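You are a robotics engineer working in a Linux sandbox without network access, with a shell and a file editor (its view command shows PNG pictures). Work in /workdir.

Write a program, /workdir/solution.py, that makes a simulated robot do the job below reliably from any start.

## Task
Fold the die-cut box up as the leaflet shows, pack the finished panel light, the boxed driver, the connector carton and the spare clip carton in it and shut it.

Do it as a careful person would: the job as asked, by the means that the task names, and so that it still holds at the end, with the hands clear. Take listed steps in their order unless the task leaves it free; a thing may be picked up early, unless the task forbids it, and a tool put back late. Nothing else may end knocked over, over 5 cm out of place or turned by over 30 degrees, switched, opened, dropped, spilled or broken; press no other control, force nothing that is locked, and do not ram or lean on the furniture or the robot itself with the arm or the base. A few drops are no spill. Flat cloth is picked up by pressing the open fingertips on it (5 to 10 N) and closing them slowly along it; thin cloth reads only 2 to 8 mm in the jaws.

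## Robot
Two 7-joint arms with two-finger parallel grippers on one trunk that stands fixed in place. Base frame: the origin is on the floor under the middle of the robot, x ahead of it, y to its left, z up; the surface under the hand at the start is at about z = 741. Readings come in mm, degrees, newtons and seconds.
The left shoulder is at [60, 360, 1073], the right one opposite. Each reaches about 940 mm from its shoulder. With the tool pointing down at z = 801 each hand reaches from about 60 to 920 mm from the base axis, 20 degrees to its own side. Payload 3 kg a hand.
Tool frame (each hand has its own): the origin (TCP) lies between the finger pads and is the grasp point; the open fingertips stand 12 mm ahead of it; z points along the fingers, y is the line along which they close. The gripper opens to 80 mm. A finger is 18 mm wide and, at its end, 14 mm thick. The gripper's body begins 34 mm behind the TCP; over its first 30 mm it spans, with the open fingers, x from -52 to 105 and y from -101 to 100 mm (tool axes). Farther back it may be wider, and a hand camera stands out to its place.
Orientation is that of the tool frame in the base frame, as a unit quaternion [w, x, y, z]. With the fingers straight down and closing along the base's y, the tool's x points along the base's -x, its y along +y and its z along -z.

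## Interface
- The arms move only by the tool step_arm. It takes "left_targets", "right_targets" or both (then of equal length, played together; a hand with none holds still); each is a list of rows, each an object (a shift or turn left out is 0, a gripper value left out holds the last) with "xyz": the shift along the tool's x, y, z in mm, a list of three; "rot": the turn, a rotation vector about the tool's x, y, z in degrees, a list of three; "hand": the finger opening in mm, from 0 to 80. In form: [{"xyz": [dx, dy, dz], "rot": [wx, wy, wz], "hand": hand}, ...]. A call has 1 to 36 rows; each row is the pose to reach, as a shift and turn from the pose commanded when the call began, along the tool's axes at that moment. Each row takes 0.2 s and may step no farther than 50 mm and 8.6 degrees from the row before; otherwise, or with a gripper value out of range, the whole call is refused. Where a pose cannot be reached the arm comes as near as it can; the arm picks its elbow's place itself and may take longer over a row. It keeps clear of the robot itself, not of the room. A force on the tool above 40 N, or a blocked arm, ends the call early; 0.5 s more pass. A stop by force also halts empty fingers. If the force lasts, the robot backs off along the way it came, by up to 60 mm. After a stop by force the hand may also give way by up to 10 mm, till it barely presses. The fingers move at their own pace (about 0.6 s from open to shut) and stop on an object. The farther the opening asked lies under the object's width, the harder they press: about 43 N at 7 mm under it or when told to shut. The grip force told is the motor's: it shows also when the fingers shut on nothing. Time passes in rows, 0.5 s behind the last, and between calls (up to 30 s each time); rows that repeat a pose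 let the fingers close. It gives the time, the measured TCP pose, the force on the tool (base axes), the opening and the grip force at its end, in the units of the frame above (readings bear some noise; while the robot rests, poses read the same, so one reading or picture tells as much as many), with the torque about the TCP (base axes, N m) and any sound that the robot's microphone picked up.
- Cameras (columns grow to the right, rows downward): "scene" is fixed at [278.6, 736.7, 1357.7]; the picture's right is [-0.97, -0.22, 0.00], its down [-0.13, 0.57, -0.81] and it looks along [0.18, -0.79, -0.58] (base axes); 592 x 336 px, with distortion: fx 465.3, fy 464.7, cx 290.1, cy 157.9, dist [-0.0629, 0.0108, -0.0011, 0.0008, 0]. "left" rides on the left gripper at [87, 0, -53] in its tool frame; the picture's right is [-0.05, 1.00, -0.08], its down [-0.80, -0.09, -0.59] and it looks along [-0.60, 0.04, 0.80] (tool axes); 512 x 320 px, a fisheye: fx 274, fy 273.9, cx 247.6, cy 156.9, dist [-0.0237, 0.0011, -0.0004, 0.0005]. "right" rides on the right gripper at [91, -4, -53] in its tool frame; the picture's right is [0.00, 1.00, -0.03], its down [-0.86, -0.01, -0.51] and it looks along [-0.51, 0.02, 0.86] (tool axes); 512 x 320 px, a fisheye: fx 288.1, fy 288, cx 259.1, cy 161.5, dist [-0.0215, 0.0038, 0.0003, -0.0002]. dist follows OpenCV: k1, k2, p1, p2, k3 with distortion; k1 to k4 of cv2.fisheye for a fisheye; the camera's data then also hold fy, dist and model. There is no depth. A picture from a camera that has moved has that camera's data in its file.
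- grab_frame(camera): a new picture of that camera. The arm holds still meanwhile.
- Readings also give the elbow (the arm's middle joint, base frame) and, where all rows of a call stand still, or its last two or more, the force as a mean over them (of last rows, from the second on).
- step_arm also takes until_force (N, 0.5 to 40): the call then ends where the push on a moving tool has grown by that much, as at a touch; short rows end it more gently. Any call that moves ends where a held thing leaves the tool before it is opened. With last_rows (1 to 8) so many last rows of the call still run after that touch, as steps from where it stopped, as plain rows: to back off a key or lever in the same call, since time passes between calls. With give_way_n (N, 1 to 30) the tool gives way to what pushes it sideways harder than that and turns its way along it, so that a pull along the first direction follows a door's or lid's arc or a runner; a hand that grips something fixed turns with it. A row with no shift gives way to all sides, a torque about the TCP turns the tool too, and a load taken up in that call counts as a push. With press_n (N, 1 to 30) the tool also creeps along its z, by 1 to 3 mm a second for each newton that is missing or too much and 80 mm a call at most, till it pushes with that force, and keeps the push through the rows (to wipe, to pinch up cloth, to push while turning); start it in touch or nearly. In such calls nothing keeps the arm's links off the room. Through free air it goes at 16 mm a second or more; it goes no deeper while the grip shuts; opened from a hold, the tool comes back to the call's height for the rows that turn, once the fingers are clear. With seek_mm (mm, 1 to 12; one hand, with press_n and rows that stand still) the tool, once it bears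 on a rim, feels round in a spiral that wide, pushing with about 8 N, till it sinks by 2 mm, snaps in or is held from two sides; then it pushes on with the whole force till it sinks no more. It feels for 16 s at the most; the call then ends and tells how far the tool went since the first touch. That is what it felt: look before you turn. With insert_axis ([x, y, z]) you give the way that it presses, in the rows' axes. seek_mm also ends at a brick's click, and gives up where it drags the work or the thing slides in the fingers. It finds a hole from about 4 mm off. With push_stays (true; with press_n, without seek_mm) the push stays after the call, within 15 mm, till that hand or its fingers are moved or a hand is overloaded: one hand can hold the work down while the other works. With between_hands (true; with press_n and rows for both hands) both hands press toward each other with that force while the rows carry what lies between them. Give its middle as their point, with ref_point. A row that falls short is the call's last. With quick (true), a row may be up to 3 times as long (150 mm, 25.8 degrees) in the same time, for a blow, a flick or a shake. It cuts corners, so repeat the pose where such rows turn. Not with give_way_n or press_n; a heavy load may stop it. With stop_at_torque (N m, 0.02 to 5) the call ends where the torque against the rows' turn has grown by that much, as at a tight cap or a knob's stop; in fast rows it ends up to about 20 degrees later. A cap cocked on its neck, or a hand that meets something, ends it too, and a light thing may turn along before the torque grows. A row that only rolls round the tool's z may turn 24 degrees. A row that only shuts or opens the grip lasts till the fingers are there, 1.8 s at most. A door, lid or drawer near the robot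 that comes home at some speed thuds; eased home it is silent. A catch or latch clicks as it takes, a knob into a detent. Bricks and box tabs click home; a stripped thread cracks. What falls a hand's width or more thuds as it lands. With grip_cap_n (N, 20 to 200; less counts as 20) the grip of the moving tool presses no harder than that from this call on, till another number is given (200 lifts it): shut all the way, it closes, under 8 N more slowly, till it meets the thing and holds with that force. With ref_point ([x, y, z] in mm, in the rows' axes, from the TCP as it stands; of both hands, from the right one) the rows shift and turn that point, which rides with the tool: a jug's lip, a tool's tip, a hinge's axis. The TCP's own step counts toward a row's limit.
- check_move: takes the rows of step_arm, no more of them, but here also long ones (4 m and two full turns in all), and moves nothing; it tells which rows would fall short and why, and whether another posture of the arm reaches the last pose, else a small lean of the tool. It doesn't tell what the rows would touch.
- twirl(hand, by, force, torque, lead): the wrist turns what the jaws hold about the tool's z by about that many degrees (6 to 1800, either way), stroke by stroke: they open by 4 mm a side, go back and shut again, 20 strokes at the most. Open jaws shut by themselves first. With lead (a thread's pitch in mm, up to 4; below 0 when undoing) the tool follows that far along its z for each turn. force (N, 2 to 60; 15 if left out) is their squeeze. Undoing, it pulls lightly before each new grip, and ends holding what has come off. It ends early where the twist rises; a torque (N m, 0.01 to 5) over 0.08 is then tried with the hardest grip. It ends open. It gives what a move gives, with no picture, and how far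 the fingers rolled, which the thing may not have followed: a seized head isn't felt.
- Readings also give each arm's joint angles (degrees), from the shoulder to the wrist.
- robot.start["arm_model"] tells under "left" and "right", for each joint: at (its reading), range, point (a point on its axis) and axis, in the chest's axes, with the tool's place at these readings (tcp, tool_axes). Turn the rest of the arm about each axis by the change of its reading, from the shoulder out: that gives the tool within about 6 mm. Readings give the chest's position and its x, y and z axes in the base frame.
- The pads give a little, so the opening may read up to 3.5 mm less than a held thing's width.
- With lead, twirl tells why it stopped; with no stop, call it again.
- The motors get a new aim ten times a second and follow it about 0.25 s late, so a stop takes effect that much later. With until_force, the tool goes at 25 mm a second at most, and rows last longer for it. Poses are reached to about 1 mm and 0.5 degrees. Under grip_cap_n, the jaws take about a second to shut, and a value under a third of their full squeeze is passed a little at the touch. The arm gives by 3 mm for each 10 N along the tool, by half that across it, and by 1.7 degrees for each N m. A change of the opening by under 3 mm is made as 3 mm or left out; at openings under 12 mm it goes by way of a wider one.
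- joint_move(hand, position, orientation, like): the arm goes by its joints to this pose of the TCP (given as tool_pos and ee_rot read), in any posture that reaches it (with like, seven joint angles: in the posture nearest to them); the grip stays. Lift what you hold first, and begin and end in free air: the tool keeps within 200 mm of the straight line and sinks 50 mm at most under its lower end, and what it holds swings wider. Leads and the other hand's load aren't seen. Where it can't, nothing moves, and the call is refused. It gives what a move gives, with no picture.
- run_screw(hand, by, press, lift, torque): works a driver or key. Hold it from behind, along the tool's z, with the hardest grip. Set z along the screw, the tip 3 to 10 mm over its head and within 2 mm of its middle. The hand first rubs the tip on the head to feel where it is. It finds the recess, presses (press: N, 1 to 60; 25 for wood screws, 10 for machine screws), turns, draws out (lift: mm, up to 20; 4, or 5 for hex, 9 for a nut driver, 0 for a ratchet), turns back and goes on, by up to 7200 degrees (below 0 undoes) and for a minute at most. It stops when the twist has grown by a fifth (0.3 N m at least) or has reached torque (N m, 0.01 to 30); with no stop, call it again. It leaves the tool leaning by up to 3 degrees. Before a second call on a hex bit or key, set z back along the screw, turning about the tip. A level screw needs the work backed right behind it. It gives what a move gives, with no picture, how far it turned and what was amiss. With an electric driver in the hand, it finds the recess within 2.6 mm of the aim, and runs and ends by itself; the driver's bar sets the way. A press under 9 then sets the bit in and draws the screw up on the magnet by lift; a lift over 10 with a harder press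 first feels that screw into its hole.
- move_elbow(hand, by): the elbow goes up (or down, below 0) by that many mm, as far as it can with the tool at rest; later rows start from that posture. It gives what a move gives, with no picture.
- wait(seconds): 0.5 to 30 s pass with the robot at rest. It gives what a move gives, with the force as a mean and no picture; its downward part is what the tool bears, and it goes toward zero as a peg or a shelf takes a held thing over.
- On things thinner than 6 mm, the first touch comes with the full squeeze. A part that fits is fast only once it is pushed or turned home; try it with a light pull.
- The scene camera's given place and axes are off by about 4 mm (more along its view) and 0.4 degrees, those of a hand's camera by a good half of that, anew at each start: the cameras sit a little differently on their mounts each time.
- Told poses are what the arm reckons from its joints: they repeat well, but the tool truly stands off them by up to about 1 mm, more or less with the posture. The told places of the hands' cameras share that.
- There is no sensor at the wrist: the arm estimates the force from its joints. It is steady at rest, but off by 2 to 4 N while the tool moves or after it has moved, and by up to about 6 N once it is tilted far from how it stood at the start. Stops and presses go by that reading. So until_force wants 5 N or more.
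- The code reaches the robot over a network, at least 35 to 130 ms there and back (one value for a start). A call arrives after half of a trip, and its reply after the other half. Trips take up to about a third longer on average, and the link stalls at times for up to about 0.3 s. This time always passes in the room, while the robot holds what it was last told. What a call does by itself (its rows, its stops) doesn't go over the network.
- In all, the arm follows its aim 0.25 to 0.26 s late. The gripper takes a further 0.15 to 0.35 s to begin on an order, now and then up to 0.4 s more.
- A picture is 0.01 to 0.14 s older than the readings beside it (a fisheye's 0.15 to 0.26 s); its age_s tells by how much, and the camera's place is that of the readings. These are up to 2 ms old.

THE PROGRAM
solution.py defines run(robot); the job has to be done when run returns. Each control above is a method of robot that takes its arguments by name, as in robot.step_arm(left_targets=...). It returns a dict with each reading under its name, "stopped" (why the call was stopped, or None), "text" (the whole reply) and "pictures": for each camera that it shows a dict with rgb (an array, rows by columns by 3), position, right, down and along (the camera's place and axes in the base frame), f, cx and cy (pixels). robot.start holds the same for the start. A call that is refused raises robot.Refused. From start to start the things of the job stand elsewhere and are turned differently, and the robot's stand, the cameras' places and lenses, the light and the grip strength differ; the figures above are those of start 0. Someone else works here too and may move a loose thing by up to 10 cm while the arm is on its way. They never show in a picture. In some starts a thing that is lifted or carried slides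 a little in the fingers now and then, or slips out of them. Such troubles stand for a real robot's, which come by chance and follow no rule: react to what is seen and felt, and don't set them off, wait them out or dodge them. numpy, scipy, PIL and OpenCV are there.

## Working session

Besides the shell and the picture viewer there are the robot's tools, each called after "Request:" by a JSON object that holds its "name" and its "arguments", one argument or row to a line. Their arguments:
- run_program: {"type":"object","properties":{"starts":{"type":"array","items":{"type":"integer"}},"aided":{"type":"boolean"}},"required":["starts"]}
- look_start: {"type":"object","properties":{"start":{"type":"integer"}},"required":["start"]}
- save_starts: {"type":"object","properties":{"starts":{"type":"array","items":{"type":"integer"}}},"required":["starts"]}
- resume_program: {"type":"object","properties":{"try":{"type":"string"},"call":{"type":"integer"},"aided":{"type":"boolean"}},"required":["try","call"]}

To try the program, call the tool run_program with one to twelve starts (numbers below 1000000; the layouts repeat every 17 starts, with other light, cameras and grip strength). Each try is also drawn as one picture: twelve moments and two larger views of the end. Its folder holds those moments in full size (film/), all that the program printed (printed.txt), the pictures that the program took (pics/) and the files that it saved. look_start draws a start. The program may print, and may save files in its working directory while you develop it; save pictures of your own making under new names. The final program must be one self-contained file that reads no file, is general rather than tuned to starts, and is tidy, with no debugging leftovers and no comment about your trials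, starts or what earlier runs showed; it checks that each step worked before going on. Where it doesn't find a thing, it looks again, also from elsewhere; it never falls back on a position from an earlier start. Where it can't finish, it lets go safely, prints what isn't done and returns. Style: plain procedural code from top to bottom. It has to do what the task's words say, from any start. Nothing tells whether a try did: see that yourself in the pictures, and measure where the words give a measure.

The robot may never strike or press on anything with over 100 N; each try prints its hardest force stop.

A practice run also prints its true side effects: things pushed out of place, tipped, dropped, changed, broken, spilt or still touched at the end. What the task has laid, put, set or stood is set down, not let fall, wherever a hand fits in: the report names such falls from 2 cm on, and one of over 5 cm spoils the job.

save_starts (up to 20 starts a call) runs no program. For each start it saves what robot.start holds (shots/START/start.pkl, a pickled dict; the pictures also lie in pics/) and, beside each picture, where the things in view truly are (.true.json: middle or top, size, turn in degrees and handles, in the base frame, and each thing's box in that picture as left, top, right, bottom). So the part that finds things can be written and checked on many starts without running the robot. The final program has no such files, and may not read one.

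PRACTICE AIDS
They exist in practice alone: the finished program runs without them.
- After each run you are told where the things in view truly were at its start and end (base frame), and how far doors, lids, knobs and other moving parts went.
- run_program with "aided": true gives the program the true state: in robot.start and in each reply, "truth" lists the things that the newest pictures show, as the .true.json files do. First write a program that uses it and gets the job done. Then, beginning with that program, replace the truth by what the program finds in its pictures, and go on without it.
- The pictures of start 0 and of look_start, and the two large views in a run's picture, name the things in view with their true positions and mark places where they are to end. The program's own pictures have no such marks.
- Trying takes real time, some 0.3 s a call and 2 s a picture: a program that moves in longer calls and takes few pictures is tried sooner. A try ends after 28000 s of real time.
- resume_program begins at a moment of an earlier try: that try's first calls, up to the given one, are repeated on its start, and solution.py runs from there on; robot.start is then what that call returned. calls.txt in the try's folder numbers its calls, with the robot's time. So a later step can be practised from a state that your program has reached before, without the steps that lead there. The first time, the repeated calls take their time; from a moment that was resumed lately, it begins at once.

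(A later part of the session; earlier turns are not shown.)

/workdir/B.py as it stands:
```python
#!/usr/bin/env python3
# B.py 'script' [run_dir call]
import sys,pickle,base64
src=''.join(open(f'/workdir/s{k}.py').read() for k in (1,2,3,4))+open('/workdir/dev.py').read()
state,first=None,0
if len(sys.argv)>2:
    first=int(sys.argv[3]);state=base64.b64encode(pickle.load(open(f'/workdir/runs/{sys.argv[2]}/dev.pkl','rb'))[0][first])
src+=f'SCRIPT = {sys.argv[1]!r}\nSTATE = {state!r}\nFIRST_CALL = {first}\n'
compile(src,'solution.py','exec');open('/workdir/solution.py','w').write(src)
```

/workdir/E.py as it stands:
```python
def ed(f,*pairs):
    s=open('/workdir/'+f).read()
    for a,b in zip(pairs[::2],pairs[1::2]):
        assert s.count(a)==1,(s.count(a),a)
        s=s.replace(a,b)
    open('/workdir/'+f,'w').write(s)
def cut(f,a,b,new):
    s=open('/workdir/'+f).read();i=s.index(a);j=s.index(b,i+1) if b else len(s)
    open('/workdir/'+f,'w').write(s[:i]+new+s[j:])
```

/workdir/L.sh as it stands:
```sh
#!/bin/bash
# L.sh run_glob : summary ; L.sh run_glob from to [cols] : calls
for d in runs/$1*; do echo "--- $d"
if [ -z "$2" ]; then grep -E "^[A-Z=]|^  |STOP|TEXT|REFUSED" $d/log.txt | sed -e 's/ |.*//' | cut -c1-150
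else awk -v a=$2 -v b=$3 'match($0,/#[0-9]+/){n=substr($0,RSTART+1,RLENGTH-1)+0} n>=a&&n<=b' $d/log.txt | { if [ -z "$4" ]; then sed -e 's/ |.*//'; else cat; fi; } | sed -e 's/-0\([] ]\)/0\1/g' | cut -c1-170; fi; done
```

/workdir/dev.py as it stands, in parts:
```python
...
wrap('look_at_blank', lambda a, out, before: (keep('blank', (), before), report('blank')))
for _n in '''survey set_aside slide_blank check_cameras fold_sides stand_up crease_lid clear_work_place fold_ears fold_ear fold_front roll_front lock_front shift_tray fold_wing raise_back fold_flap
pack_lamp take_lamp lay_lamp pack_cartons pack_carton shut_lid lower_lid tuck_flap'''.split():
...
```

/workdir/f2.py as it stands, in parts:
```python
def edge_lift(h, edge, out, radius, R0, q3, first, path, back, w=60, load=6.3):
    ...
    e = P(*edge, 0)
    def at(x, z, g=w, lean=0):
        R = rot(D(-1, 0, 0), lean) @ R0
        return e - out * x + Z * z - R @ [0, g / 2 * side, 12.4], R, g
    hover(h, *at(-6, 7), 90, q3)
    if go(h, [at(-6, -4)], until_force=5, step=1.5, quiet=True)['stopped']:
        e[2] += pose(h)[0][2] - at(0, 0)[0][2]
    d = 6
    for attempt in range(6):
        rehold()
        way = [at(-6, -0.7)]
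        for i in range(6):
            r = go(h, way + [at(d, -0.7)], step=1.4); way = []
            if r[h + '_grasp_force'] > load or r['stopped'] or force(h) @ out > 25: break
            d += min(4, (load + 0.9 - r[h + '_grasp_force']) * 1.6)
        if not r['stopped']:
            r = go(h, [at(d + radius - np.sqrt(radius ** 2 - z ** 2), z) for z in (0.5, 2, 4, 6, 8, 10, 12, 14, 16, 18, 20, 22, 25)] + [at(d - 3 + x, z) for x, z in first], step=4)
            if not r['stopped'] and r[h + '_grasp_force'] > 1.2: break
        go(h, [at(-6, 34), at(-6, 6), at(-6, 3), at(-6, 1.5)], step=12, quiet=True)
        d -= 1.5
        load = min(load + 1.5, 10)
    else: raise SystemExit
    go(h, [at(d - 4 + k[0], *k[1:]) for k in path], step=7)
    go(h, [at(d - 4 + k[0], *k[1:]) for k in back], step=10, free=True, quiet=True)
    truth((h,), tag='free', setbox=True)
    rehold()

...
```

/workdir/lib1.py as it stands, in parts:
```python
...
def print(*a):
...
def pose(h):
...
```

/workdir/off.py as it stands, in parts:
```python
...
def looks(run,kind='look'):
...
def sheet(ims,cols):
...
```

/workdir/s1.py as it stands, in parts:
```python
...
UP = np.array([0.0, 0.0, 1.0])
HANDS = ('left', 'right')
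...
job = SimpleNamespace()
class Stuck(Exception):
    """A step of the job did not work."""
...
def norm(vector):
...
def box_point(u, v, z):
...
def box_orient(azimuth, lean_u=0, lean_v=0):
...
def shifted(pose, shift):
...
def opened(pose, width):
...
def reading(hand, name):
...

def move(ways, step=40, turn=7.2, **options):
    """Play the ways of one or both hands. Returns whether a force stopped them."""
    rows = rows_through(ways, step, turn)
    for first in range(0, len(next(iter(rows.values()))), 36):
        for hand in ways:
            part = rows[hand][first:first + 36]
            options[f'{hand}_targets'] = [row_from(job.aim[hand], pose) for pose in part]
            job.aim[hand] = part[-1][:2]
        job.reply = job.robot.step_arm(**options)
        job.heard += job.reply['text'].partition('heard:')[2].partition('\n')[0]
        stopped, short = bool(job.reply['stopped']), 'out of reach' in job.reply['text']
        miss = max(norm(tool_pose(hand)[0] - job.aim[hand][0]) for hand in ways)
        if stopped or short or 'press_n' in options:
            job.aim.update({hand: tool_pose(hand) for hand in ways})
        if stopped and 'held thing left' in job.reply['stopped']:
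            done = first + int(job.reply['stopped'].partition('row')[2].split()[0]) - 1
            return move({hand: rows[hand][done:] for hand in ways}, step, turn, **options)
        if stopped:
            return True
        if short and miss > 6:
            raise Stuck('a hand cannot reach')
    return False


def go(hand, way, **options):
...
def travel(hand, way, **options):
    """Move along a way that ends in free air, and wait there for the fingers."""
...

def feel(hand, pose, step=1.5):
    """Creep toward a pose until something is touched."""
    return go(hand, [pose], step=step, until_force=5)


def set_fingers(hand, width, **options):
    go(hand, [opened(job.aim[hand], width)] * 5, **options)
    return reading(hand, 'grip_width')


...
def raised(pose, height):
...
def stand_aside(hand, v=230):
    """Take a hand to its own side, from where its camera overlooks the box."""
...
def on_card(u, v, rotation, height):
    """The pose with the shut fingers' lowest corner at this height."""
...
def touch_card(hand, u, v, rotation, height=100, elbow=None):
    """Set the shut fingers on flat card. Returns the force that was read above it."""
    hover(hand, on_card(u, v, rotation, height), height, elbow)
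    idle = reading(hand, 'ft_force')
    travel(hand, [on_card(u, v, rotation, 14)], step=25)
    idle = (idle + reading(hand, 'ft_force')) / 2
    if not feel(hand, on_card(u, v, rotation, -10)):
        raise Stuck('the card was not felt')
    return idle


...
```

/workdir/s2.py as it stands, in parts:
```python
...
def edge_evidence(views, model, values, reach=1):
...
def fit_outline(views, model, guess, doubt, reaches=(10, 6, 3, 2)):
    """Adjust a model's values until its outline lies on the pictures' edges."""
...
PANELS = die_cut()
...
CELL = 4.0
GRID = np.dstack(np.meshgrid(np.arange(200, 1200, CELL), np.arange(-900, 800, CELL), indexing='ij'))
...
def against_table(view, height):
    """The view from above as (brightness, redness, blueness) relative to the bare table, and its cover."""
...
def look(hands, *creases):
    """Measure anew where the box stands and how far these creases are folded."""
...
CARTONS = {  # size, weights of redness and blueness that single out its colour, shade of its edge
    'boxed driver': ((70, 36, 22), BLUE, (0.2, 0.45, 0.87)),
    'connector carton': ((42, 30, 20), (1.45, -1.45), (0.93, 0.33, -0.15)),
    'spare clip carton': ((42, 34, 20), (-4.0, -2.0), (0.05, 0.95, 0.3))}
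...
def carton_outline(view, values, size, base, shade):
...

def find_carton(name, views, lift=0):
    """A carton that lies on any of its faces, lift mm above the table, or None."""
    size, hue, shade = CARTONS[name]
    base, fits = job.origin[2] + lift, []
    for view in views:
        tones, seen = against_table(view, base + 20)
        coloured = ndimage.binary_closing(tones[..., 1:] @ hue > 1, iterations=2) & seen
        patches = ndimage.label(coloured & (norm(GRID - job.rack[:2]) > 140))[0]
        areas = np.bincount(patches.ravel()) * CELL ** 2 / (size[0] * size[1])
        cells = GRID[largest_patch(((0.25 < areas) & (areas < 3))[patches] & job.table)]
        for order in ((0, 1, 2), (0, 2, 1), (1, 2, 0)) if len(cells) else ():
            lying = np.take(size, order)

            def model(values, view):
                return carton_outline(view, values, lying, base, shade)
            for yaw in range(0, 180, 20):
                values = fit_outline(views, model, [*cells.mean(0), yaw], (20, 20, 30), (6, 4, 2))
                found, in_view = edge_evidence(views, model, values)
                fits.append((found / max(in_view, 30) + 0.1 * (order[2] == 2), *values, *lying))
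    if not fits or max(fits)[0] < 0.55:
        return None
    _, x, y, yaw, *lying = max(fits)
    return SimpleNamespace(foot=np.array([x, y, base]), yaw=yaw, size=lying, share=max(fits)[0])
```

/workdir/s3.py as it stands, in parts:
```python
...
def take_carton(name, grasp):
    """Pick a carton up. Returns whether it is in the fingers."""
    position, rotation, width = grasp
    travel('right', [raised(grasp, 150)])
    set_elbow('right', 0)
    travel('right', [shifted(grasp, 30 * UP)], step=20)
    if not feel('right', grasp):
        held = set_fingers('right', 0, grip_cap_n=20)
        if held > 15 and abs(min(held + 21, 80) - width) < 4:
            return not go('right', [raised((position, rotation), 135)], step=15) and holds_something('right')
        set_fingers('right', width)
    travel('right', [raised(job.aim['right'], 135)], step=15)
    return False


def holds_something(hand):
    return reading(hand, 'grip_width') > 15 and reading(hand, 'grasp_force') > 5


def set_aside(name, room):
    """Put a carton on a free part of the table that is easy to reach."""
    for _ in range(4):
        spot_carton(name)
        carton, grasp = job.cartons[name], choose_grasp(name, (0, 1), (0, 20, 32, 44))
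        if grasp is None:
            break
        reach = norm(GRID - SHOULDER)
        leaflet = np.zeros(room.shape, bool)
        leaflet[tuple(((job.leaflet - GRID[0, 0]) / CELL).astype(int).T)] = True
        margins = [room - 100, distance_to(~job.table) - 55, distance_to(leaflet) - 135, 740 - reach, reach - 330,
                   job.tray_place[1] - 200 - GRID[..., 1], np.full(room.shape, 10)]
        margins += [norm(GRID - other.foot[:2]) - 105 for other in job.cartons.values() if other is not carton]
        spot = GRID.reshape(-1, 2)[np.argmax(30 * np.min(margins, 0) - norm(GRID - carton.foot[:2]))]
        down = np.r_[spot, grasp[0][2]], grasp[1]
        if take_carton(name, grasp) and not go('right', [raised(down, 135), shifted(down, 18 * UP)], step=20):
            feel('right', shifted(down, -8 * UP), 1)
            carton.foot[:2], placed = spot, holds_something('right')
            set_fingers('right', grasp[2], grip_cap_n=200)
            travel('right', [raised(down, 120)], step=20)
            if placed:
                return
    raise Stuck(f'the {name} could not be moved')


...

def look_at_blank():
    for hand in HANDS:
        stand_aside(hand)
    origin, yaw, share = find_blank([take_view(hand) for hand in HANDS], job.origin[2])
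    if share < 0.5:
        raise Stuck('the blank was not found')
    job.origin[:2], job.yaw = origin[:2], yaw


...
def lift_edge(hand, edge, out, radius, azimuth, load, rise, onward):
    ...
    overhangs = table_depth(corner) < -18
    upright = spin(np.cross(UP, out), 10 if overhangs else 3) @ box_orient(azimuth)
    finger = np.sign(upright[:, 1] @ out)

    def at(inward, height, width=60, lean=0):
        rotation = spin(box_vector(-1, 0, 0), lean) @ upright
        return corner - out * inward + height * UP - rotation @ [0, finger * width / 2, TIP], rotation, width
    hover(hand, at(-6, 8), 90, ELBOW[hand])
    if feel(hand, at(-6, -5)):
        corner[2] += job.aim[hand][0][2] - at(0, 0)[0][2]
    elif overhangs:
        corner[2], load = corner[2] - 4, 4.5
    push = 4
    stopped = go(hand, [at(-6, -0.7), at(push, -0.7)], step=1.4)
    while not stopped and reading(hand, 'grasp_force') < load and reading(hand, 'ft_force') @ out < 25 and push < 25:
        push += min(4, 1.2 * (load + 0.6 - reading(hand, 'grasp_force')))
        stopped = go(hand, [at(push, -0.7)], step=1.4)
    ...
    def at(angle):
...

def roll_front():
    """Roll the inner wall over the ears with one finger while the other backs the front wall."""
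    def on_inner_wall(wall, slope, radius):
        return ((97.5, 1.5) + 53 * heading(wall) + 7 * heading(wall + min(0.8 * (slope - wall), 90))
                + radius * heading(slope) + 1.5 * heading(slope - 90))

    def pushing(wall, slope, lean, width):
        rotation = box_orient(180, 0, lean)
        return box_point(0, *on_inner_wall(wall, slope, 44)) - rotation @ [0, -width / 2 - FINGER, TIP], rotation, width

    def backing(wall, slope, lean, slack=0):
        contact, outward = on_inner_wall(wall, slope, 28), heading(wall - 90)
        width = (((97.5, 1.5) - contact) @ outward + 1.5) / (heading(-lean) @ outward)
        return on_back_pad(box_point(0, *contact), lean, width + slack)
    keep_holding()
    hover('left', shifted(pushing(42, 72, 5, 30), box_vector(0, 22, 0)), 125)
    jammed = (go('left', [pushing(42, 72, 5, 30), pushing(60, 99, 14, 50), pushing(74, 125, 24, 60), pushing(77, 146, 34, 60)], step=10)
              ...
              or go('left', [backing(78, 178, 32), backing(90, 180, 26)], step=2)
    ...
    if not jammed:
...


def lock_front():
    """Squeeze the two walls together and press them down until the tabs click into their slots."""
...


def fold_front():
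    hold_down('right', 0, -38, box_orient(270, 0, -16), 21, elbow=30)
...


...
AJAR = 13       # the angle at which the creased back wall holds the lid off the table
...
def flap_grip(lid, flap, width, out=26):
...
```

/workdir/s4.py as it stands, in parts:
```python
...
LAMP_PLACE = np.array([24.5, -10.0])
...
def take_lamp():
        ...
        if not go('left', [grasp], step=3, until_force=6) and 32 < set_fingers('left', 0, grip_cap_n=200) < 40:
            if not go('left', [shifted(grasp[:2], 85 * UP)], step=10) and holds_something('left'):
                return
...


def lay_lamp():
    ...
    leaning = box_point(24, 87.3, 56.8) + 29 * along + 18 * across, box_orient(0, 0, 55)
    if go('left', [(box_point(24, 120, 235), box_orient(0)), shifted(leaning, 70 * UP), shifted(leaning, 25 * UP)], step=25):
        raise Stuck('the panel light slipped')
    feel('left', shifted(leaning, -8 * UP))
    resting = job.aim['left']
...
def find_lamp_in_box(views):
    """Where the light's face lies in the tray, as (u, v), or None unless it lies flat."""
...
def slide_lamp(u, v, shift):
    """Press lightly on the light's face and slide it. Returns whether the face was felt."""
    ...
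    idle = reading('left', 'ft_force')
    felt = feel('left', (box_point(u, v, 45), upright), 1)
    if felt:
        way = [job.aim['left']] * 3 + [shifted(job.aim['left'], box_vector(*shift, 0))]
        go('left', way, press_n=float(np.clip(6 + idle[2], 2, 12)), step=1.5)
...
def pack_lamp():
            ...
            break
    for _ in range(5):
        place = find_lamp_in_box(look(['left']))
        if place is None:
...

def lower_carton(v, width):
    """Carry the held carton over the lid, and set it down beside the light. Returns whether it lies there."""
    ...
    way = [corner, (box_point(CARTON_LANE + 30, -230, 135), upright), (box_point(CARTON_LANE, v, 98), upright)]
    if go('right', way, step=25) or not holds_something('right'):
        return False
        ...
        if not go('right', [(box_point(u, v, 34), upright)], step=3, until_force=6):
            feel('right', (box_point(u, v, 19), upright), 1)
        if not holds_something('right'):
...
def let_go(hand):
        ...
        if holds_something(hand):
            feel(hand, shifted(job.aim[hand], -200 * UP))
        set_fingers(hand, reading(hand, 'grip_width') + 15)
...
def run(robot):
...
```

```bash
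cd /workdir && cat > x1.py <<'EOF'
from off import *
ims=[]
for L in looks('runs/086_start49','carton'):
    if L['n']>620 and len(ims)<4:
        v=L['views'][0];name=L['args'][0];size,hue,shade=CARTONS[name]
        tones,seen=against_table(v,job.origin[2]+20)
        t=v['truth'][name]['centre'];c=tuple(np.round((np.array(t[:2])-GRID[0,0])/CELL).astype(int))
        col=ndimage.binary_closing(tones[...,1:]@hue>1,iterations=2)&seen
        p=ndimage.label(col)[0];a=np.bincount(p.ravel())*16/(size[0]*size[1])
        print(L['n'],v['eye'],np.round(tones[c],2).tolist(),tones[c][1:]@hue,seen[c],job.table[c],(seen&job.bare).sum(),p[c],[(k,round(x,2),GRID[p==k].mean(0)) for k,x in enumerate(a) if k and x>.2])
        ims.append(cv2.resize(v['rgb'].astype(np.uint8)[...,::-1],None,fx=.7,fy=.7))
sheet(ims,4)
EOF
python3 x1.py
```

```text
623 [ 579.8 -570.2  975.4] [0.5299999713897705, -0.5600000023841858, -0.4000000059604645] 3.0273804664611816 True True 8018 3 [(2, 1.64, array([ 762.9, -801.7])), (3, 1.45, array([ 740., -568.]))]
626 [ 581.6 -611.1 1096.4] [0.5299999713897705, -0.5400000214576721, -0.3799999952316284] 2.9246020317077637 True True 13341 1 [(1, 1.48, array([ 742. , -569.7])), (6, 0.61, array([ 946.4, -826.1]))]
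629 [ 584.4 -571.8  976.6] [0.5199999809265137, -0.5699999928474426, -0.4099999964237213] 3.09486722946167 True True 8042 2 [(1, 1.62, array([ 760.8, -802.3])), (2, 1.42, array([ 740.9, -568.1]))]
633 [ 256.1  -84.9 1099.7] [0.4699999988079071, -0.3799999952316284, -0.30000001192092896] 2.110055685043335 True True 13376 21 [(6, 3.1, array([598.4, 522.6])), (7, 3.25, array([626.2, 213.6])), (15, 0.22, array([679.2, 508.2])), (20, 0.27, array([715.3, 601.8])), (21, 1.67, array([ 748.1, -571. ])), (22, 0.29, array([724.9, 455.5])), (25, 8.18, array([853.9, 711.3])), (27, 0.25, array([783.6, 501.1]))]
```

View /workdir/v/a.png

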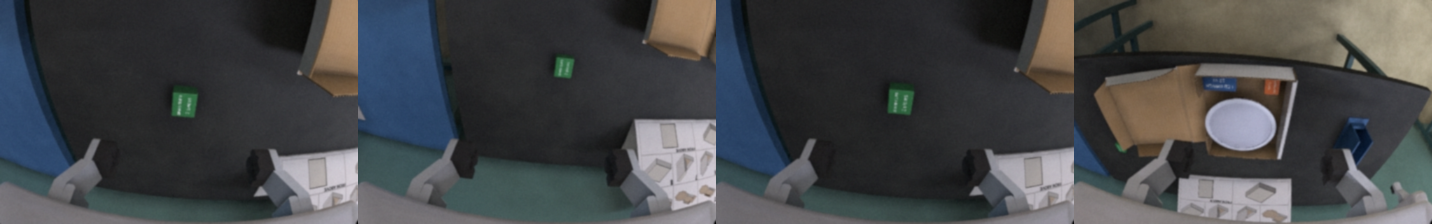

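```bash
cd /workdir && for a in "38 52 64" "41 55 67"; do set -- $a; ./L.sh 086_start$1 $2 $3 | sed -e 's/ o\[[^]]*\]//' | grep -v "set_elbow\|spot_cart" | cut -c1-100; done
```

```text
--- runs/086_start38
 #52 take_cart r [100.6 -416.5 50.2] e[-1 0 0] F[0 0 1] w51.5/0.1 
 #53 take_cart r [101.9 -416.6 20.2] e[0 0 0] F[0 0 1] w51.5/0.0 
 #54 take_cart r [101.9 -416.6 20.2] e[0 0 0] F[0 0 1] w28.7/21.4 
 #55 take_cart r [101.9 -415.4 135.1] e[0 1 0] F[1 1 0] w28.7/20.1 
 #56 set_aside r [144.5 -503.0 79.6] e[0 -1 42] F[0 1 0] w22.8/0.1 STOP in row 8 (right hand): the h
 #56 TEXT heard: thud
 #57 set_aside r [143.9 -501.8 38.7] e[0 0 1] F[0 1 0] w0.0/0.1 
 #58 set_aside r [143.8 -502.1 31.9] e[0 0 20] F[1 1 0] w0.0/0.1 touch
 #59 set_aside r [143.7 -502.0 31.9] e[0 0 0] F[0 1 0] w50.2/0.1 
 #60 set_aside r [144.4 -502.0 119.4] e[0 0 -1] F[-1 1 -2] w50.2/0.0 
FIND connector [476 -610] 47 h20 s1.10 err[2.3 -0.2 -1]
 #64 take_cart r [150.3 -501.6 150.5] e[1 0 0] F[0 1 0] w50.2/0.0 
--- runs/086_start41
 #55 take_cart r [179.0 -456.5 48.9] e[1 2 -1] F[0 1 1] w55.9/0.0 
 #56 take_cart r [177.5 -458.4 19.5] e[-1 0 0] F[0 1 0] w55.9/0.1 
 #57 take_cart r [177.9 -458.7 19.6] e[0 0 0] F[0 1 0] w35.2/18.3 
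 #58 take_cart r [177.6 -459.7 134.7] e[-1 -1 0] F[1 1 -1] w35.2/17.9 
 #59 set_aside r [109.6 -496.2 135.0] e[31 17 97] F[0 0 0] w5.8/0.2 STOP in row 5 (right hand): the 
 #59 TEXT heard: thud
 #60 set_aside r [79.0 -513.0 38.1] e[0 0 0] F[0 1 0] w0.0/8.5 
 #61 set_aside r [78.3 -513.1 14.7] e[0 0 3] F[0 -1 1] w0.0/8.4 touch
 #62 set_aside r [78.4 -512.9 14.8] e[0 0 0] F[0 -1 1] w56.1/0.1 
 #63 set_aside r [79.5 -511.8 119.3] e[1 1 -1] F[-1 0 -2] w56.1/0.1 
FIND boxed dri [833 -326] 19 h22 s1.07 err[-1.6 -3.6 0]
FIND boxed dri [834 -325] 20 h22 s1.08 err[-1.0 -3.0 1]
```

```bash
cd /workdir && python3 - <<'EOF'
from E import *
cut('s1.py','def feel(','def set_fingers(','''def feel(hand, pose, beyond, step=1.5):
    """Creep down to a pose, and this far beyond it, until something is touched.

    The force reading is noisy, so a touch that comes early counts only when it is felt there again.
    """
    for _ in range(4):
        before = job.aim[hand][0][2]
        if not go(hand, [shifted(pose, -beyond * UP)], step=step, until_force=5):
            return False
        if not pose[0][2] + 1.5 < job.aim[hand][0][2] < before - 1:
            break
    return True


''')
ed('s1.py','feel(hand, on_card(u, v, rotation, -10))','feel(hand, on_card(u, v, rotation, 3), 13)')
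ed('s3.py',"feel('right', grasp)","feel('right', grasp, 0)",
"feel('right', shifted(down, -8 * UP), 1)","feel('right', down, 8, 1)",
"feel(hand, at(-6, -5))","feel(hand, at(-6, 0), 5)",
'''    look_at_blank()
    for _ in range(4):
        touch_card('left', 10, 70''','''    look_at_blank()
    for _ in range(8):
        touch_card('left', 10, 70''')
ed('s4.py',"feel('left', shifted(leaning, -8 * UP))","feel('left', leaning, 8)",
"feel('left', (box_point(u, v, 45), upright), 1)","feel('left', (box_point(u, v, 52), upright), 7, 1)",
"feel('right', (box_point(u, v, 19), upright), 1)","feel('right', (box_point(u, v, 23), upright), 4, 1)",
"feel(hand, shifted(job.aim[hand], -200 * UP))","feel(hand, job.aim[hand], 200)",
"way = [job.aim['left']] * 3 + [","way = [job.aim['left']] * 8 + [")
cut('s4.py',"    for _ in range(5):\n        place = find_lamp_in_box","def lower_carton",'''    for attempt in range(6):
        place = find_lamp_in_box(look(['left']))
        if place is None:
            slide_lamp(25, -35, (0, -10))
        elif np.any(abs(place - LAMP_PLACE) > (2 + 0.4 * attempt, 4 + 0.6 * attempt)):
            slide_lamp(*place, LAMP_PLACE - place)
        else:
            stand_aside('left', 300)
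            set_fingers('right', 30)
            travel('right', [flap_grip(AJAR, 60, 30, 90)], step=15)
            stand_aside('right')
            return
    raise Stuck('the panel light does not lie in its place')


''')
cut('s2.py','def find_carton(',None,'''def carton_spots(name, view):
    """Where this view shows the two most vivid patches of a carton's colour and size."""
    size, hue, _ = CARTONS[name]
    tones, seen = against_table(view, job.origin[2] + 20)
    colour = tones[..., 1:] @ hue
    coloured = ndimage.binary_closing(colour > 1, iterations=2) & seen & (norm(GRID - job.rack[:2]) > 140)
    patches = ndimage.label(coloured)[0]
    areas = np.bincount(patches.ravel()) * CELL ** 2 / (size[0] * size[1])
    vivid = np.bincount(patches.ravel(), (colour ** 2 * job.table).ravel()) * (0.25 < areas) * (areas < 3)
    return [GRID[patches == number].mean(0) for number in np.argsort(-vivid)[:2] if vivid[number] > vivid.max() / 2]


def find_carton(name, views):
    """A carton that lies on the table on any of its faces, or None."""
    size, _, shade = CARTONS[name]
    base, fits = job.origin[2], []
    for spot in (spot for view in views for spot in carton_spots(name, view)):
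        for order in ((0, 1, 2), (0, 2, 1), (1, 2, 0)):
            lying = np.take(size, order)

            def model(values, view):
                return carton_outline(view, values, lying, base, shade)
            for yaw in range(0, 180, 20):
                values = fit_outline(views, model, [*spot, yaw], (20, 20, 30), (6, 4, 2))
                found, in_view = edge_evidence(views, model, values)
                fits.append((found / max(in_view, 30) + 0.1 * (order[2] == 2), *values, *lying))
    if not fits or max(fits)[0] < 0.55:
        return None
    share, x, y, yaw, *lying = max(fits)
    return SimpleNamespace(foot=np.array([x, y, base]), yaw=yaw, size=lying, share=share)
''')
EOF
cat > x1.py <<'EOF'
from off import *
from multiprocessing import Pool
def f(run):
    out=[];n=0
    for L in looks(run,'carton'):
        if not L['views']: continue
        name=L['args'][0];c=find_carton(name,L['views']);t=L['views'][0]['truth'].get(name);n+=1
        if t is None and c is None: continue
        if c is None or t is None or norm(c.foot[:2]-t['centre'][:2])>4 or abs((c.yaw-t['yaw']+90)%180-90)>4 or c.share<.85:
            out.append(f"{L['n']} {name[:4]} "+(f"s{c.share:.2f} " if c else 'None ')+(f"e{norm(c.foot[:2]-t['centre'][:2]):.0f} a{(c.yaw-t['yaw']+90)%180-90:.0f}" if c and t else ''))
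    return run[5:],n,out
R=Pool(8).map(f,sorted(glob.glob('runs/08[26]*')))
print(sum(r[1] for r in R))
for r in R:
    if r[2]: print(r[0],'; '.join(r[2]))
EOF
nproc; time OMP_NUM_THREADS=1 python3 x1.py
```

```text
2
136
082_start20 30 spar s1.01 e5 a-0; 56 boxe s0.93 e6 a1; 574 conn s1.10 e1 a-5
082_start26 592 boxe s0.89 e4 a-7
086_start40 41 boxe s0.88 e3 a-8
086_start42 29 spar s0.97 e4 a0; 41 boxe s0.82 e8 a-8
086_start49 29 boxe s1.01 e5 a0; 38 boxe s1.02 e5 a-0; 50 spar s1.04 e6 a0; 62 conn s1.10 e7 a0; 633 spar s0.77 e5 a59; 640 spar None ; 644 spar s0.79 e6 a64; 651 spar None 
real	0m20.562s
user	0m36.710s
sys	0m1.097s
```

```bash
cd /workdir && python3 - <<'EOF'
from E import *
ed('s1.py','''def move(ways, step=40, turn=7.2, **options):
    """Play the ways of one or both hands. Returns whether a force stopped them."""''','''def move(ways, step=40, turn=7.2, laden=False, **options):
    """Play the ways of one or both hands. Returns whether a force, or the loss of a load, stopped them."""''',
"if stopped and 'held thing left' in job.reply['stopped']:","if stopped and not laden and 'held thing left' in job.reply['stopped']:",
'''def feel(hand''','''def holds_something(hand):
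    return reading(hand, 'grip_width') > 15 and reading(hand, 'grasp_force') > 5


def carry(hand, way, step):
    """Move a held thing along a way. Returns whether it got there in the fingers."""
    return not go(hand, way, step=step, laden=True) and holds_something(hand)


def feel(hand''')
ed('s3.py','''def holds_something(hand):
    return reading(hand, 'grip_width') > 15 and reading(hand, 'grasp_force') > 5


''','',
"return not go('right', [raised((position, rotation), 135)], step=15) and holds_something('right')","return carry('right', [raised((position, rotation), 135)], 15)",
"not go('right', [raised(down, 135), shifted(down, 18 * UP)], step=20):","carry('right', [raised(down, 135), shifted(down, 18 * UP)], 20):")
ed('s4.py',"if not go('left', [shifted(grasp[:2], 85 * UP)], step=10) and holds_something('left'):","if carry('left', [shifted(grasp[:2], 85 * UP)], 10):",
'''    if go('left', [(box_point(24, 120, 235), box_orient(0)), shifted(leaning, 70 * UP), shifted(leaning, 25 * UP)], step=25):
''','''    way = [(box_point(24, 120, 235), box_orient(0)), shifted(leaning, 70 * UP), shifted(leaning, 25 * UP)]
    if not carry('left', way, 25):
''',"if go('right', way, step=25) or not holds_something('right'):","if not carry('right', way, 25):")
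EOF
./B.py "
upright = box_orient(180)
go('left', [(box_point(0, 99.5 - w / 2, z), upright, w) for w, z in ((26, 42), (29, 37), (32, 32), (32, 28))], step=3)
for k in range(4):
    go('left', [(box_point(0, 89, 28), upright, 30)] * 4)
    if set_fingers('left', 0, grip_cap_n=200) < 10.5: break
    peek('shut',('left',))
    for lean in (6, 12):
        go('left', [(box_point(0, 91, 28+lean/6), box_orient(180, 0, lean), 0)], turn=2)
        peek(lean,('left',))
    if reading('left','grip_width') < 12: break
" 086_start42 358
```

```text
(no output)
```

Request:
{"name": "resume_program", "arguments": {
  "try": "086_start42",
  "call": 358,
  "aided": true
}}

```text
start 42: the program ran to its end; ended at 726 s after 26 calls; force stops 0; side effects: pz box front is still touched; pz box inner is still touched; picture: runs/087_start42/film.png
truly, at the start (base frame, mm): die-cut box middle [607.0, 23.0, 734.0], turned 169.0 degrees; finished panel light middle [624.0, 336.0, 821.0], turned 0.0 degrees; die-cut box inside top [606.0, 21.0, 735.0], turned 169.0 degrees; boxed driver middle [572.0, -496.0, 743.0], turned -91.0 degrees; connector carton middle [840.0, -404.0, 742.0], turned 8.0 degrees; spare clip carton middle [561.0, -387.0, 742.0], turned 99.0 degrees; die-cut box right lid wing middle [427.0, -194.0, 734.0], turned to 0.0 degrees (shut 90.0, open 0.0); die-cut box lid middle [562.0, -216.0, 734.0], turned to 0.0 degrees (shut 90.0, open 0.0); die-cut box lid flap middle [540.0, -329.0, 734.0], turned to 0.0 degrees (shut 90.0, open 0.0); die-cut box right back ear middle [440.0, -71.0, 734.0], turned to 0.0 degrees (shut 90.0, open 0.0); die-cut box back wall middle [584.0, -99.0, 734.0], turned to -0.0 degrees (shut 90.0, open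 0.0); die-cut box right side middle [463.0, 50.0, 734.0], turned to 0.0 degrees (shut 90.0, open 0.0); die-cut box right front ear middle [486.0, 171.0, 734.0], turned to 0.0 degrees (shut 90.0, open 0.0); die-cut box left lid wing middle [695.0, -245.0, 734.0], turned to 0.0 degrees (shut 90.0, open 0.0); spring clip middle [551.0, 330.0, 820.0], turned to -0.0 degrees (shut 0.0, open 140.0); die-cut box front wall middle [630.0, 145.0, 734.0], turned to -0.0 degrees (shut 90.0, open 0.0)
truly, at the end (base frame, mm): die-cut box middle [552.0, -15.0, 750.0], turned 174.0 degrees; finished panel light middle [624.0, 336.0, 821.0], turned 0.0 degrees; die-cut box inside top [552.0, -16.0, 751.0], turned 174.0 degrees; connector carton middle [787.0, -424.0, 742.0], turned 8.0 degrees; spare clip carton middle [688.0, -484.0, 742.0], turned 99.0 degrees; die-cut box front wall middle [563.0, 85.0, 761.0], turned to 89.7 degrees (shut 90.0, open 0.0); die-cut box inner wall middle [562.0, 78.0, 765.0], turned to 107.1 degrees (shut 90.0, open 0.0); die-cut box wall top middle [563.0, 86.0, 789.0], turned to 69.9 degrees (shut 90.0, open 0.0); die-cut box left front ear middle [653.0, 72.0, 762.0], turned to 89.7 degrees (shut 90.0, open 0.0); die-cut box right side middle [433.0, 2.0, 776.0], turned to 88.3 degrees (shut 90.0, open 0.0); die-cut box left side middle [672.0, -23.0, 776.0], turned to 88.3 degrees (shut 90.0, open 0.0); die-cut box lid middle [527.0, -255.0, 777.0], turned to -1.4 degrees (shut 90.0, open 0.0); die-cut box right back ear middle [452.0, -94.0, 791.0], turned to 90.2 degrees (shut 90.0, open 0.0); die-cut box left back ear middle [633.0, -114.0, 791.0], turned to 88.4 degrees (shut 90.0, open 0.0); die-cut box back wall middle [539.0, -137.0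, 767.0], turned to -2.7 degrees (shut 90.0, open 0.0); die-cut box left lid wing middle [662.0, -273.0, 777.0], turned to 0.1 degrees (shut 90.0, open 0.0)
truly, parts that move: die-cut box right lid wing turns from 90 (shut) to 0 (open) degrees: 0 at the start, 0 to 0.1 on the way, 0 at the end; die-cut box lid turns from 90 (shut) to 0 (open) degrees: 0 at the start, -1.4 to 0.2 on the way, -1.4 at the end; die-cut box lid flap turns from 90 (shut) to 0 (open) degrees: 0 at the start, 0 to 0 on the way, 0 at the end; die-cut box right back ear turns from 90 (shut) to 0 (open) degrees: 0 at the start, -20.9 to 170.3 on the way, 90.2 at the end; die-cut box back wall turns from 90 (shut) to 0 (open) degrees: -0 at the start, -2.7 to 0.1 on the way, -2.7 at the end; die-cut box right side turns from 90 (shut) to 0 (open) degrees: 0 at the start, 0 to 144.4 on the way, 88.3 at the end; die-cut box right front ear turns from 90 (shut) to 0 (open) degrees: 0 at the start, -20.9 to 172 on the way, 89.7 at the end; die-cut box left lid wing turns from 90 (shut) to 0 (open) degrees: 0 at the start, 0 to 0.1 on the way, 0.1 at the end
```

```bash
cd /workdir && ./L.sh 087 358 400 | sed -e 's/ o\[[^]]*\]//' | grep -v "  end" | cut -c1-75
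```

```text
--- runs/087_start42
 #359 <module> l [1.1 84.0 31.6] e[1 1 4] F[2 4 7] w30.6/4.0 
 #360 <module> l [0.1 86.5 30.6] e[0 -2 3] F[2 2 0] w30.1/3.0 STOP in row 3
 #361 <module> l [0.2 88.4 29.4] e[0 -1 1] F[1 -2 3] w29.5/1.6 
 #362 <module> l [-0.1 89.1 29.1] e[0 0 1] F[-2 3 4] w22.7/20.4 
PEEK shut t=709 front=88.9 ledge=95.5 inner=64.8 back=0.0 fs=89.9 ffe=89.6 
 #364 <module> l [0.6 91.4 30.0] e[1 0 1] F[0 -1 3] w21.1/20.1 
PEEK 6 t=710 front=88.9 ledge=93.8 inner=67.2 back=-0.8 fs=89.7 ffe=89.5 fb
 #366 <module> l [0.3 91.5 30.8] e[0 0 1] F[-1 2 2] w20.5/20.0 
PEEK 12 t=711 front=88.9 ledge=93.2 inner=68.0 back=-2.1 fs=89.7 ffe=89.5 f
 #368 <module> l [0.2 89.1 28.2] e[0 0 0] F[-1 3 0] w30.1/1.6 
 #369 <module> l [0.5 89.3 28.5] e[0 0 0] F[0 0 0] w22.0/17.7 
PEEK shut t=716 front=88.9 ledge=91.2 inner=70.8 back=0.1 fs=89.3 ffe=89.5 
 #371 <module> l [0.6 91.4 28.9] e[1 0 0] F[1 0 0] w19.1/15.7 
PEEK 6 t=718 front=88.8 ledge=85.6 inner=79.1 back=-0.1 fs=89.1 ffe=89.5 fb
 #373 <module> l [0.1 91.3 29.8] e[0 0 0] F[2 2 0] w18.5/15.3 
PEEK 12 t=719 front=88.8 ledge=84.1 inner=81.3 back=-1.4 fs=89.1 ffe=89.5 f
 #375 <module> l [0.5 89.0 28.1] e[1 0 0] F[0 1 2] w29.9/1.3 
 #376 <module> l [0.6 89.4 28.2] e[1 0 0] F[0 3 2] w16.1/20.0 
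PEEK shut t=723 front=89.6 ledge=74.7 inner=95.4 back=0.1 fs=88.3 ffe=90.2 
 #378 <module> l [0.6 91.9 28.6] e[1 1 0] F[2 0 -2] w11.0/19.8 
PEEK 6 t=724 front=89.7 ledge=69.9 inner=106.9 back=-2.5 fs=88.2 ffe=89.7 f
 #380 <module> l [0.1 91.3 29.2] e[0 0 -1] F[1 0 -2] w11.0/20.3 
PEEK 12 t=726 front=89.7 ledge=69.9 inner=107.0 lid=-1.4 fs=88.3 ffe=89.7 f
DONE
LOOK #384 end [549 -9 732 -6.1] err[-3.8 4.8 -0.9 -0.2] fro=90 led=70 inn=1
```

```bash
cd /workdir && ./B.py "
upright = box_orient(180)
go('left', [(box_point(0, 99.5 - w / 2, z), upright, w) for w, z in ((26, 42), (29, 37), (32, 32), (32, 28))], step=3)
for k in range(6):
    go('left', [(box_point(0, 90, 29), box_orient(180, 0, -10), 32)] * 4, turn=3)
    w = set_fingers('left', 0, grip_cap_n=200)
    peek('shut',('left',))
    if w < 13: break
go('left', [(box_point(0, 94.5, 28), upright, 30)] * 4)
set_fingers('left', 0, grip_cap_n=200)
peek('shut',('left',))
set_fingers('left', 30)
peek('open',('left',))
travel('left', [raised(job.aim['left'], 90)], step=12)
hover('left', (box_point(0, 92, 78), box_orient(90), 0), 90)
feel('left', (box_point(0, 92, 70), box_orient(90)), 6, 1)
for n in (8, 14, 20, 26):
    go('left', [job.aim['left']] * 10, press_n=n)
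    peek(n,('left',))
" 086_start42 358
```

```text
(no output)
```

Request:
{"name": "resume_program", "arguments": {
  "try": "086_start42",
  "call": 358,
  "aided": true
}}

```text
start 42: the program ran to its end; ended at 751 s after 36 calls; force stops 0; side effects: pz box roll is still touched; picture: runs/088_start42/film.png
truly, at the start (base frame, mm): die-cut box middle [607.0, 23.0, 734.0], turned 169.0 degrees; finished panel light middle [624.0, 336.0, 821.0], turned 0.0 degrees; die-cut box inside top [606.0, 21.0, 735.0], turned 169.0 degrees; boxed driver middle [572.0, -496.0, 743.0], turned -91.0 degrees; connector carton middle [840.0, -404.0, 742.0], turned 8.0 degrees; spare clip carton middle [561.0, -387.0, 742.0], turned 99.0 degrees; die-cut box right lid wing middle [427.0, -194.0, 734.0], turned to 0.0 degrees (shut 90.0, open 0.0); die-cut box lid middle [562.0, -216.0, 734.0], turned to 0.0 degrees (shut 90.0, open 0.0); die-cut box lid flap middle [540.0, -329.0, 734.0], turned to 0.0 degrees (shut 90.0, open 0.0); die-cut box right back ear middle [440.0, -71.0, 734.0], turned to 0.0 degrees (shut 90.0, open 0.0); die-cut box back wall middle [584.0, -99.0, 734.0], turned to -0.0 degrees (shut 90.0, open 0.0); die-cut box right side middle [463.0, 50.0, 734.0], turned to 0.0 degrees (shut 90.0, open 0.0); die-cut box right front ear middle [486.0, 171.0, 734.0], turned to 0.0 degrees (shut 90.0, open 0.0); die-cut box left lid wing middle [695.0, -245.0, 734.0], turned to 0.0 degrees (shut 90.0, open 0.0); spring clip middle [551.0, 330.0, 820.0], turned to -0.0 degrees (shut 0.0, open 140.0); die-cut box front wall middle [630.0, 145.0, 734.0], turned to -0.0 degrees (shut 90.0, open 0.0)
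truly, at the end (base frame, mm): die-cut box middle [552.0, -9.0, 734.0], turned 174.0 degrees; finished panel light middle [624.0, 336.0, 821.0], turned 0.0 degrees; die-cut box inside top [552.0, -11.0, 735.0], turned 174.0 degrees; connector carton middle [787.0, -424.0, 742.0], turned 8.0 degrees; spare clip carton middle [688.0, -484.0, 742.0], turned 99.0 degrees; die-cut box wall top middle [562.0, 85.0, 788.0], turned to 70.0 degrees (shut 90.0, open 0.0); die-cut box inner wall middle [562.0, 81.0, 763.0], turned to 108.0 degrees (shut 90.0, open 0.0); die-cut box front wall middle [562.0, 88.0, 760.0], turned to 89.8 degrees (shut 90.0, open 0.0); die-cut box right side middle [432.0, 3.0, 760.0], turned to 88.3 degrees (shut 90.0, open 0.0); die-cut box left side middle [672.0, -22.0, 760.0], turned to 88.3 degrees (shut 90.0, open 0.0); die-cut box right back ear middle [452.0, -93.0, 761.0], turned to 89.9 degrees (shut 90.0, open 0.0); die-cut box left back ear middle [632.0, -114.0, 761.0], turned to 88.1 degrees (shut 90.0, open 0.0); die-cut box back wall middle [539.0, -133.0, 734.0], turned to -0.0 degrees (shut 90.0, open 0.0); die-cut box lid middle [526.0, -251.0, 734.0], turned to 0.0 degrees (shut 90.0, open 0.0); spring clip middle [551.0, 330.0, 820.0], turned to -0.0 degrees (shut 0.0, open 140.0); die-cut box left lid wing middle [661.0, -269.0, 734.0], turned to 0.1 degrees (shut 90.0, open 0.0)
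truly, parts that move: die-cut box right lid wing turns from 90 (shut) to 0 (open) degrees: 0 at the start, 0 to 0 on the way, 0 at the end; die-cut box lid turns from 90 (shut) to 0 (open) degrees: 0 at the start, 0 to 0 on the way, 0 at the end; die-cut box lid flap turns from 90 (shut) to 0 (open) degrees: 0 at the start, 0 to 0 on the way, 0 at the end; die-cut box right back ear turns from 90 (shut) to 0 (open) degrees: 0 at the start, 0 to 90.6 on the way, 89.9 at the end; die-cut box back wall turns from 90 (shut) to 0 (open) degrees: -0 at the start, -0.1 to -0 on the way, -0 at the end; die-cut box right side turns from 90 (shut) to 0 (open) degrees: 0 at the start, 0 to 90.1 on the way, 88.3 at the end; die-cut box right front ear turns from 90 (shut) to 0 (open) degrees: 0 at the start, 0 to 91.1 on the way, 89.6 at the end; die-cut box left lid wing turns from 90 (shut) to 0 (open) degrees: 0 at the start, 0 to 0.1 on the way, 0.1 at the end
```

```bash
cd /workdir && ./L.sh 088 358 400 | sed -e 's/ o\[[^]]*\]//' -e 's/<module> //' -e 's/ back=.*//' | grep -v "  end" | cut -c1-75
```

```text
--- runs/088_start42
 #359 l [1.0 83.9 31.9] e[1 0 4] F[0 4 8] w30.6/3.8 
 #360 l [0.9 89.6 29.8] e[1 0 1] F[1 1 0] w32.8/1.1 
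 #361 l [0.7 90.3 30.0] e[1 0 1] F[0 2 2] w26.4/18.7 
PEEK shut t=709 front=89.3 ledge=93.4 inner=67.2
 #363 l [0.3 90.0 29.6] e[0 0 1] F[1 0 2] w31.7/3.1 
 #364 l [0.4 89.6 29.6] e[0 0 1] F[-2 3 2] w25.1/17.6 
PEEK shut t=713 front=89.7 ledge=87.9 inner=74.4
 #366 l [0.3 89.3 29.1] e[0 -1 0] F[-2 0 2] w32.6/0.9 
 #367 l [0.7 89.7 29.6] e[1 0 1] F[-1 3 2] w22.0/16.4 
PEEK shut t=718 front=90.3 ledge=78.7 inner=87.4
 #369 l [-0.2 89.7 29.4] e[0 0 0] F[2 1 0] w32.6/1.9 
 #370 l [0.6 90.0 29.8] e[1 0 1] F[0 3 3] w15.8/14.6 
PEEK shut t=723 front=90.5 ledge=69.2 inner=105.0
 #372 l [0.4 89.7 29.1] e[0 0 0] F[1 2 -2] w32.3/0.8 
 #373 l [0.8 89.4 29.5] e[1 -1 0] F[0 2 1] w11.7/20.5 
PEEK shut t=726 front=90.4 ledge=70.9 inner=109.2
 #375 l [-0.1 93.9 27.6] e[0 -1 0] F[1 0 -3] w29.7/0.0 
 #376 l [0.1 94.2 27.6] e[0 0 0] F[2 0 -2] w9.2/20.1 
PEEK shut t=730 front=89.9 ledge=70.8 inner=109.3
 #378 l [0.1 94.2 27.6] e[0 0 0] F[1 0 -3] w30.4/0.0 
PEEK open t=732 front=89.8 ledge=69.7 inner=108.8
 #380 l [-0.1 94.0 90.0] e[0 -1 0] F[1 0 -1] w30.4/0.0 
 #381 hover l [0.1 92.6 89.8] e[0 1 0] F[1 2 1] w0.0/14.5 
 #382 hover l [-0.2 91.6 78.2] e[0 0 0] F[2 2 0] w0.0/14.6 
 #383 l [-0.4 91.8 70.8] e[0 0 7] F[1 1 0] w0.0/14.6 touch
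 #384 l [-0.4 91.7 70.5] e[0 0 0] F[-1 2 7] w0.0/14.5 
PEEK 8 t=743 front=89.8 ledge=69.7 inner=108.7
 #386 l [-0.3 91.7 70.4] e[0 0 0] F[-4 4 14] w0.0/14.6 
PEEK 14 t=745 front=89.8 ledge=69.8 inner=108.5
 #388 l [-0.2 91.7 70.1] e[0 0 0] F[-7 5 21] w0.0/14.6 
PEEK 20 t=748 front=89.8 ledge=69.9 inner=108.2
 #390 l [-0.1 91.7 70.1] e[0 0 0] F[-8 6 26] w0.0/15.5 
PEEK 26 t=751 front=89.8 ledge=70.0 inner=108.0
DONE
LOOK #394 end [549 -9 732 -6.1] err[-3.1 -0.5 0.1 -0.1] fro=90 led=70 inn=1
```

```bash
cd /workdir && python3 - <<'EOF'
from E import *
cut('s3.py','def lock_front():','def fold_front():','''def squeeze_front():
    """Squeeze the inner wall toward the front wall. Its tabs scrape on the floor, so it takes several goes."""
    go('left', [(box_point(0, 99.5 - width / 2, z), box_orient(180), width)
                for width, z in ((26, 42), (29, 37), (32, 32), (32, 29))], step=3)
    for _ in range(16):
        go('left', [(box_point(0, 90, 29.5), box_orient(180, 0, -10), 33)] * 4, turn=3)
        if set_fingers('left', 0, grip_cap_n=200) < 13.5:
            return
    raise Stuck('the inner wall does not come upright')


def lock_front():
    """Pinch both walls, and press and rock them until the tabs click into their slots."""
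    job.heard = ''
    for newtons in (14, 18, 22, 25, 27):
        go('left', [(box_point(0, 94.5, 30), box_orient(180), 30)] * 4)
        set_fingers('left', 0, grip_cap_n=200)
        set_fingers('left', 0, grip_cap_n=20)
        position, upright = job.aim['left']
        go('left', [(position, upright)] * 8 + [(position, box_orient(180, 0, -7))] * 3, turn=1, press_n=newtons)
        if job.heard.count('click') > 1:
            break
    eased = box_point(0, 94.5, 40), box_orient(180)
    travel('left', [eased] + [opened(eased, 40)] * 4 + [raised(eased, 115)], step=12)
    stand_aside('left')
    if job.heard.count('click') < 2:
        raise Stuck('the tabs did not click home')
    job.folds.update({name: 90 for name in PANELS if job.folds[name]})
    look(HANDS)


''')
ed('s3.py','''    roll_front()
''','''    roll_front()
    squeeze_front()
''')
ed('dev.py',"roll_front lock_front","roll_front squeeze_front lock_front")
EOF
./B.py "squeeze_front(); peek('a',('left',)); lock_front()" 086_start42 358
```

```text
(no output)
```

Request:
{"name": "resume_program", "arguments": {
  "try": "086_start42",
  "call": 358,
  "aided": true
}}

```text
start 42: the program ran to its end; ended at 744 s after 27 calls; force stops 0; side effects: none; picture: runs/089_start42/film.png
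truly, at the start (base frame, mm): die-cut box middle [607.0, 23.0, 734.0], turned 169.0 degrees; finished panel light middle [624.0, 336.0, 821.0], turned 0.0 degrees; die-cut box inside top [606.0, 21.0, 735.0], turned 169.0 degrees; boxed driver middle [572.0, -496.0, 743.0], turned -91.0 degrees; connector carton middle [840.0, -404.0, 742.0], turned 8.0 degrees; spare clip carton middle [561.0, -387.0, 742.0], turned 99.0 degrees; die-cut box right lid wing middle [427.0, -194.0, 734.0], turned to 0.0 degrees (shut 90.0, open 0.0); die-cut box lid middle [562.0, -216.0, 734.0], turned to 0.0 degrees (shut 90.0, open 0.0); die-cut box lid flap middle [540.0, -329.0, 734.0], turned to 0.0 degrees (shut 90.0, open 0.0); die-cut box right back ear middle [440.0, -71.0, 734.0], turned to 0.0 degrees (shut 90.0, open 0.0); die-cut box back wall middle [584.0, -99.0, 734.0], turned to -0.0 degrees (shut 90.0, open 0.0); die-cut box right side middle [463.0, 50.0, 734.0], turned to 0.0 degrees (shut 90.0, open 0.0); die-cut box right front ear middle [486.0, 171.0, 734.0], turned to 0.0 degrees (shut 90.0, open 0.0); die-cut box left lid wing middle [695.0, -245.0, 734.0], turned to 0.0 degrees (shut 90.0, open 0.0); spring clip middle [551.0, 330.0, 820.0], turned to -0.0 degrees (shut 0.0, open 140.0); die-cut box front wall middle [630.0, 145.0, 734.0], turned to -0.0 degrees (shut 90.0, open 0.0)
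truly, at the end (base frame, mm): die-cut box middle [551.0, -7.0, 734.0], turned 174.0 degrees; finished panel light middle [624.0, 336.0, 821.0], turned 0.0 degrees; die-cut box inside top [551.0, -9.0, 735.0], turned 174.0 degrees; boxed driver middle [565.0, -538.0, 743.0], turned -98.0 degrees; connector carton middle [787.0, -424.0, 742.0], turned 8.0 degrees; spare clip carton middle [688.0, -484.0, 742.0], turned 99.0 degrees; spring clip middle [551.0, 330.0, 820.0], turned to -0.0 degrees (shut 0.0, open 140.0); spring clip middle [696.0, 330.0, 820.0], turned to -0.0 degrees (shut 0.0, open 140.0); die-cut box wall top middle [561.0, 87.0, 787.0], turned to 79.3 degrees (shut 90.0, open 0.0); die-cut box lid middle [526.0, -249.0, 734.0], turned to -0.1 degrees (shut 90.0, open 0.0); die-cut box front wall middle [561.0, 90.0, 760.0], turned to 89.6 degrees (shut 90.0, open 0.0); die-cut box inner wall middle [561.0, 83.0, 762.0], turned to 99.8 degrees (shut 90.0, open 0.0); die-cut box left back ear middle [632.0, -111.0, 761.0], turned to 88.1 degrees (shut 90.0, open 0.0); die-cut box left lid wing middle [661.0, -267.0, 734.0], turned to 0.1 degrees (shut 90.0, open 0.0); die-cut box back wall middle [539.0, -131.0, 734.0], turned to 0.1 degrees (shut 90.0, open 0.0); die-cut box lid flap middle [515.0, -363.0, 734.0], turned to 0.0 degrees (shut 90.0, open 0.0)
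truly, parts that move: die-cut box right lid wing turns from 90 (shut) to 0 (open) degrees: 0 at the start, 0 to 0 on the way, 0 at the end; die-cut box lid turns from 90 (shut) to 0 (open) degrees: 0 at the start, -0.1 to 0 on the way, -0.1 at the end; die-cut box lid flap turns from 90 (shut) to 0 (open) degrees: 0 at the start, 0 to 0 on the way, 0 at the end; die-cut box right back ear turns from 90 (shut) to 0 (open) degrees: 0 at the start, 0 to 90.6 on the way, 89.9 at the end; die-cut box back wall turns from 90 (shut) to 0 (open) degrees: -0 at the start, -0 to 0.1 on the way, 0.1 at the end; die-cut box right side turns from 90 (shut) to 0 (open) degrees: 0 at the start, 0 to 90.1 on the way, 88.8 at the end; die-cut box right front ear turns from 90 (shut) to 0 (open) degrees: 0 at the start, 0 to 91.1 on the way, 89.6 at the end; die-cut box left lid wing turns from 90 (shut) to 0 (open) degrees: 0 at the start, 0 to 0.1 on the way, 0.1 at the end
```

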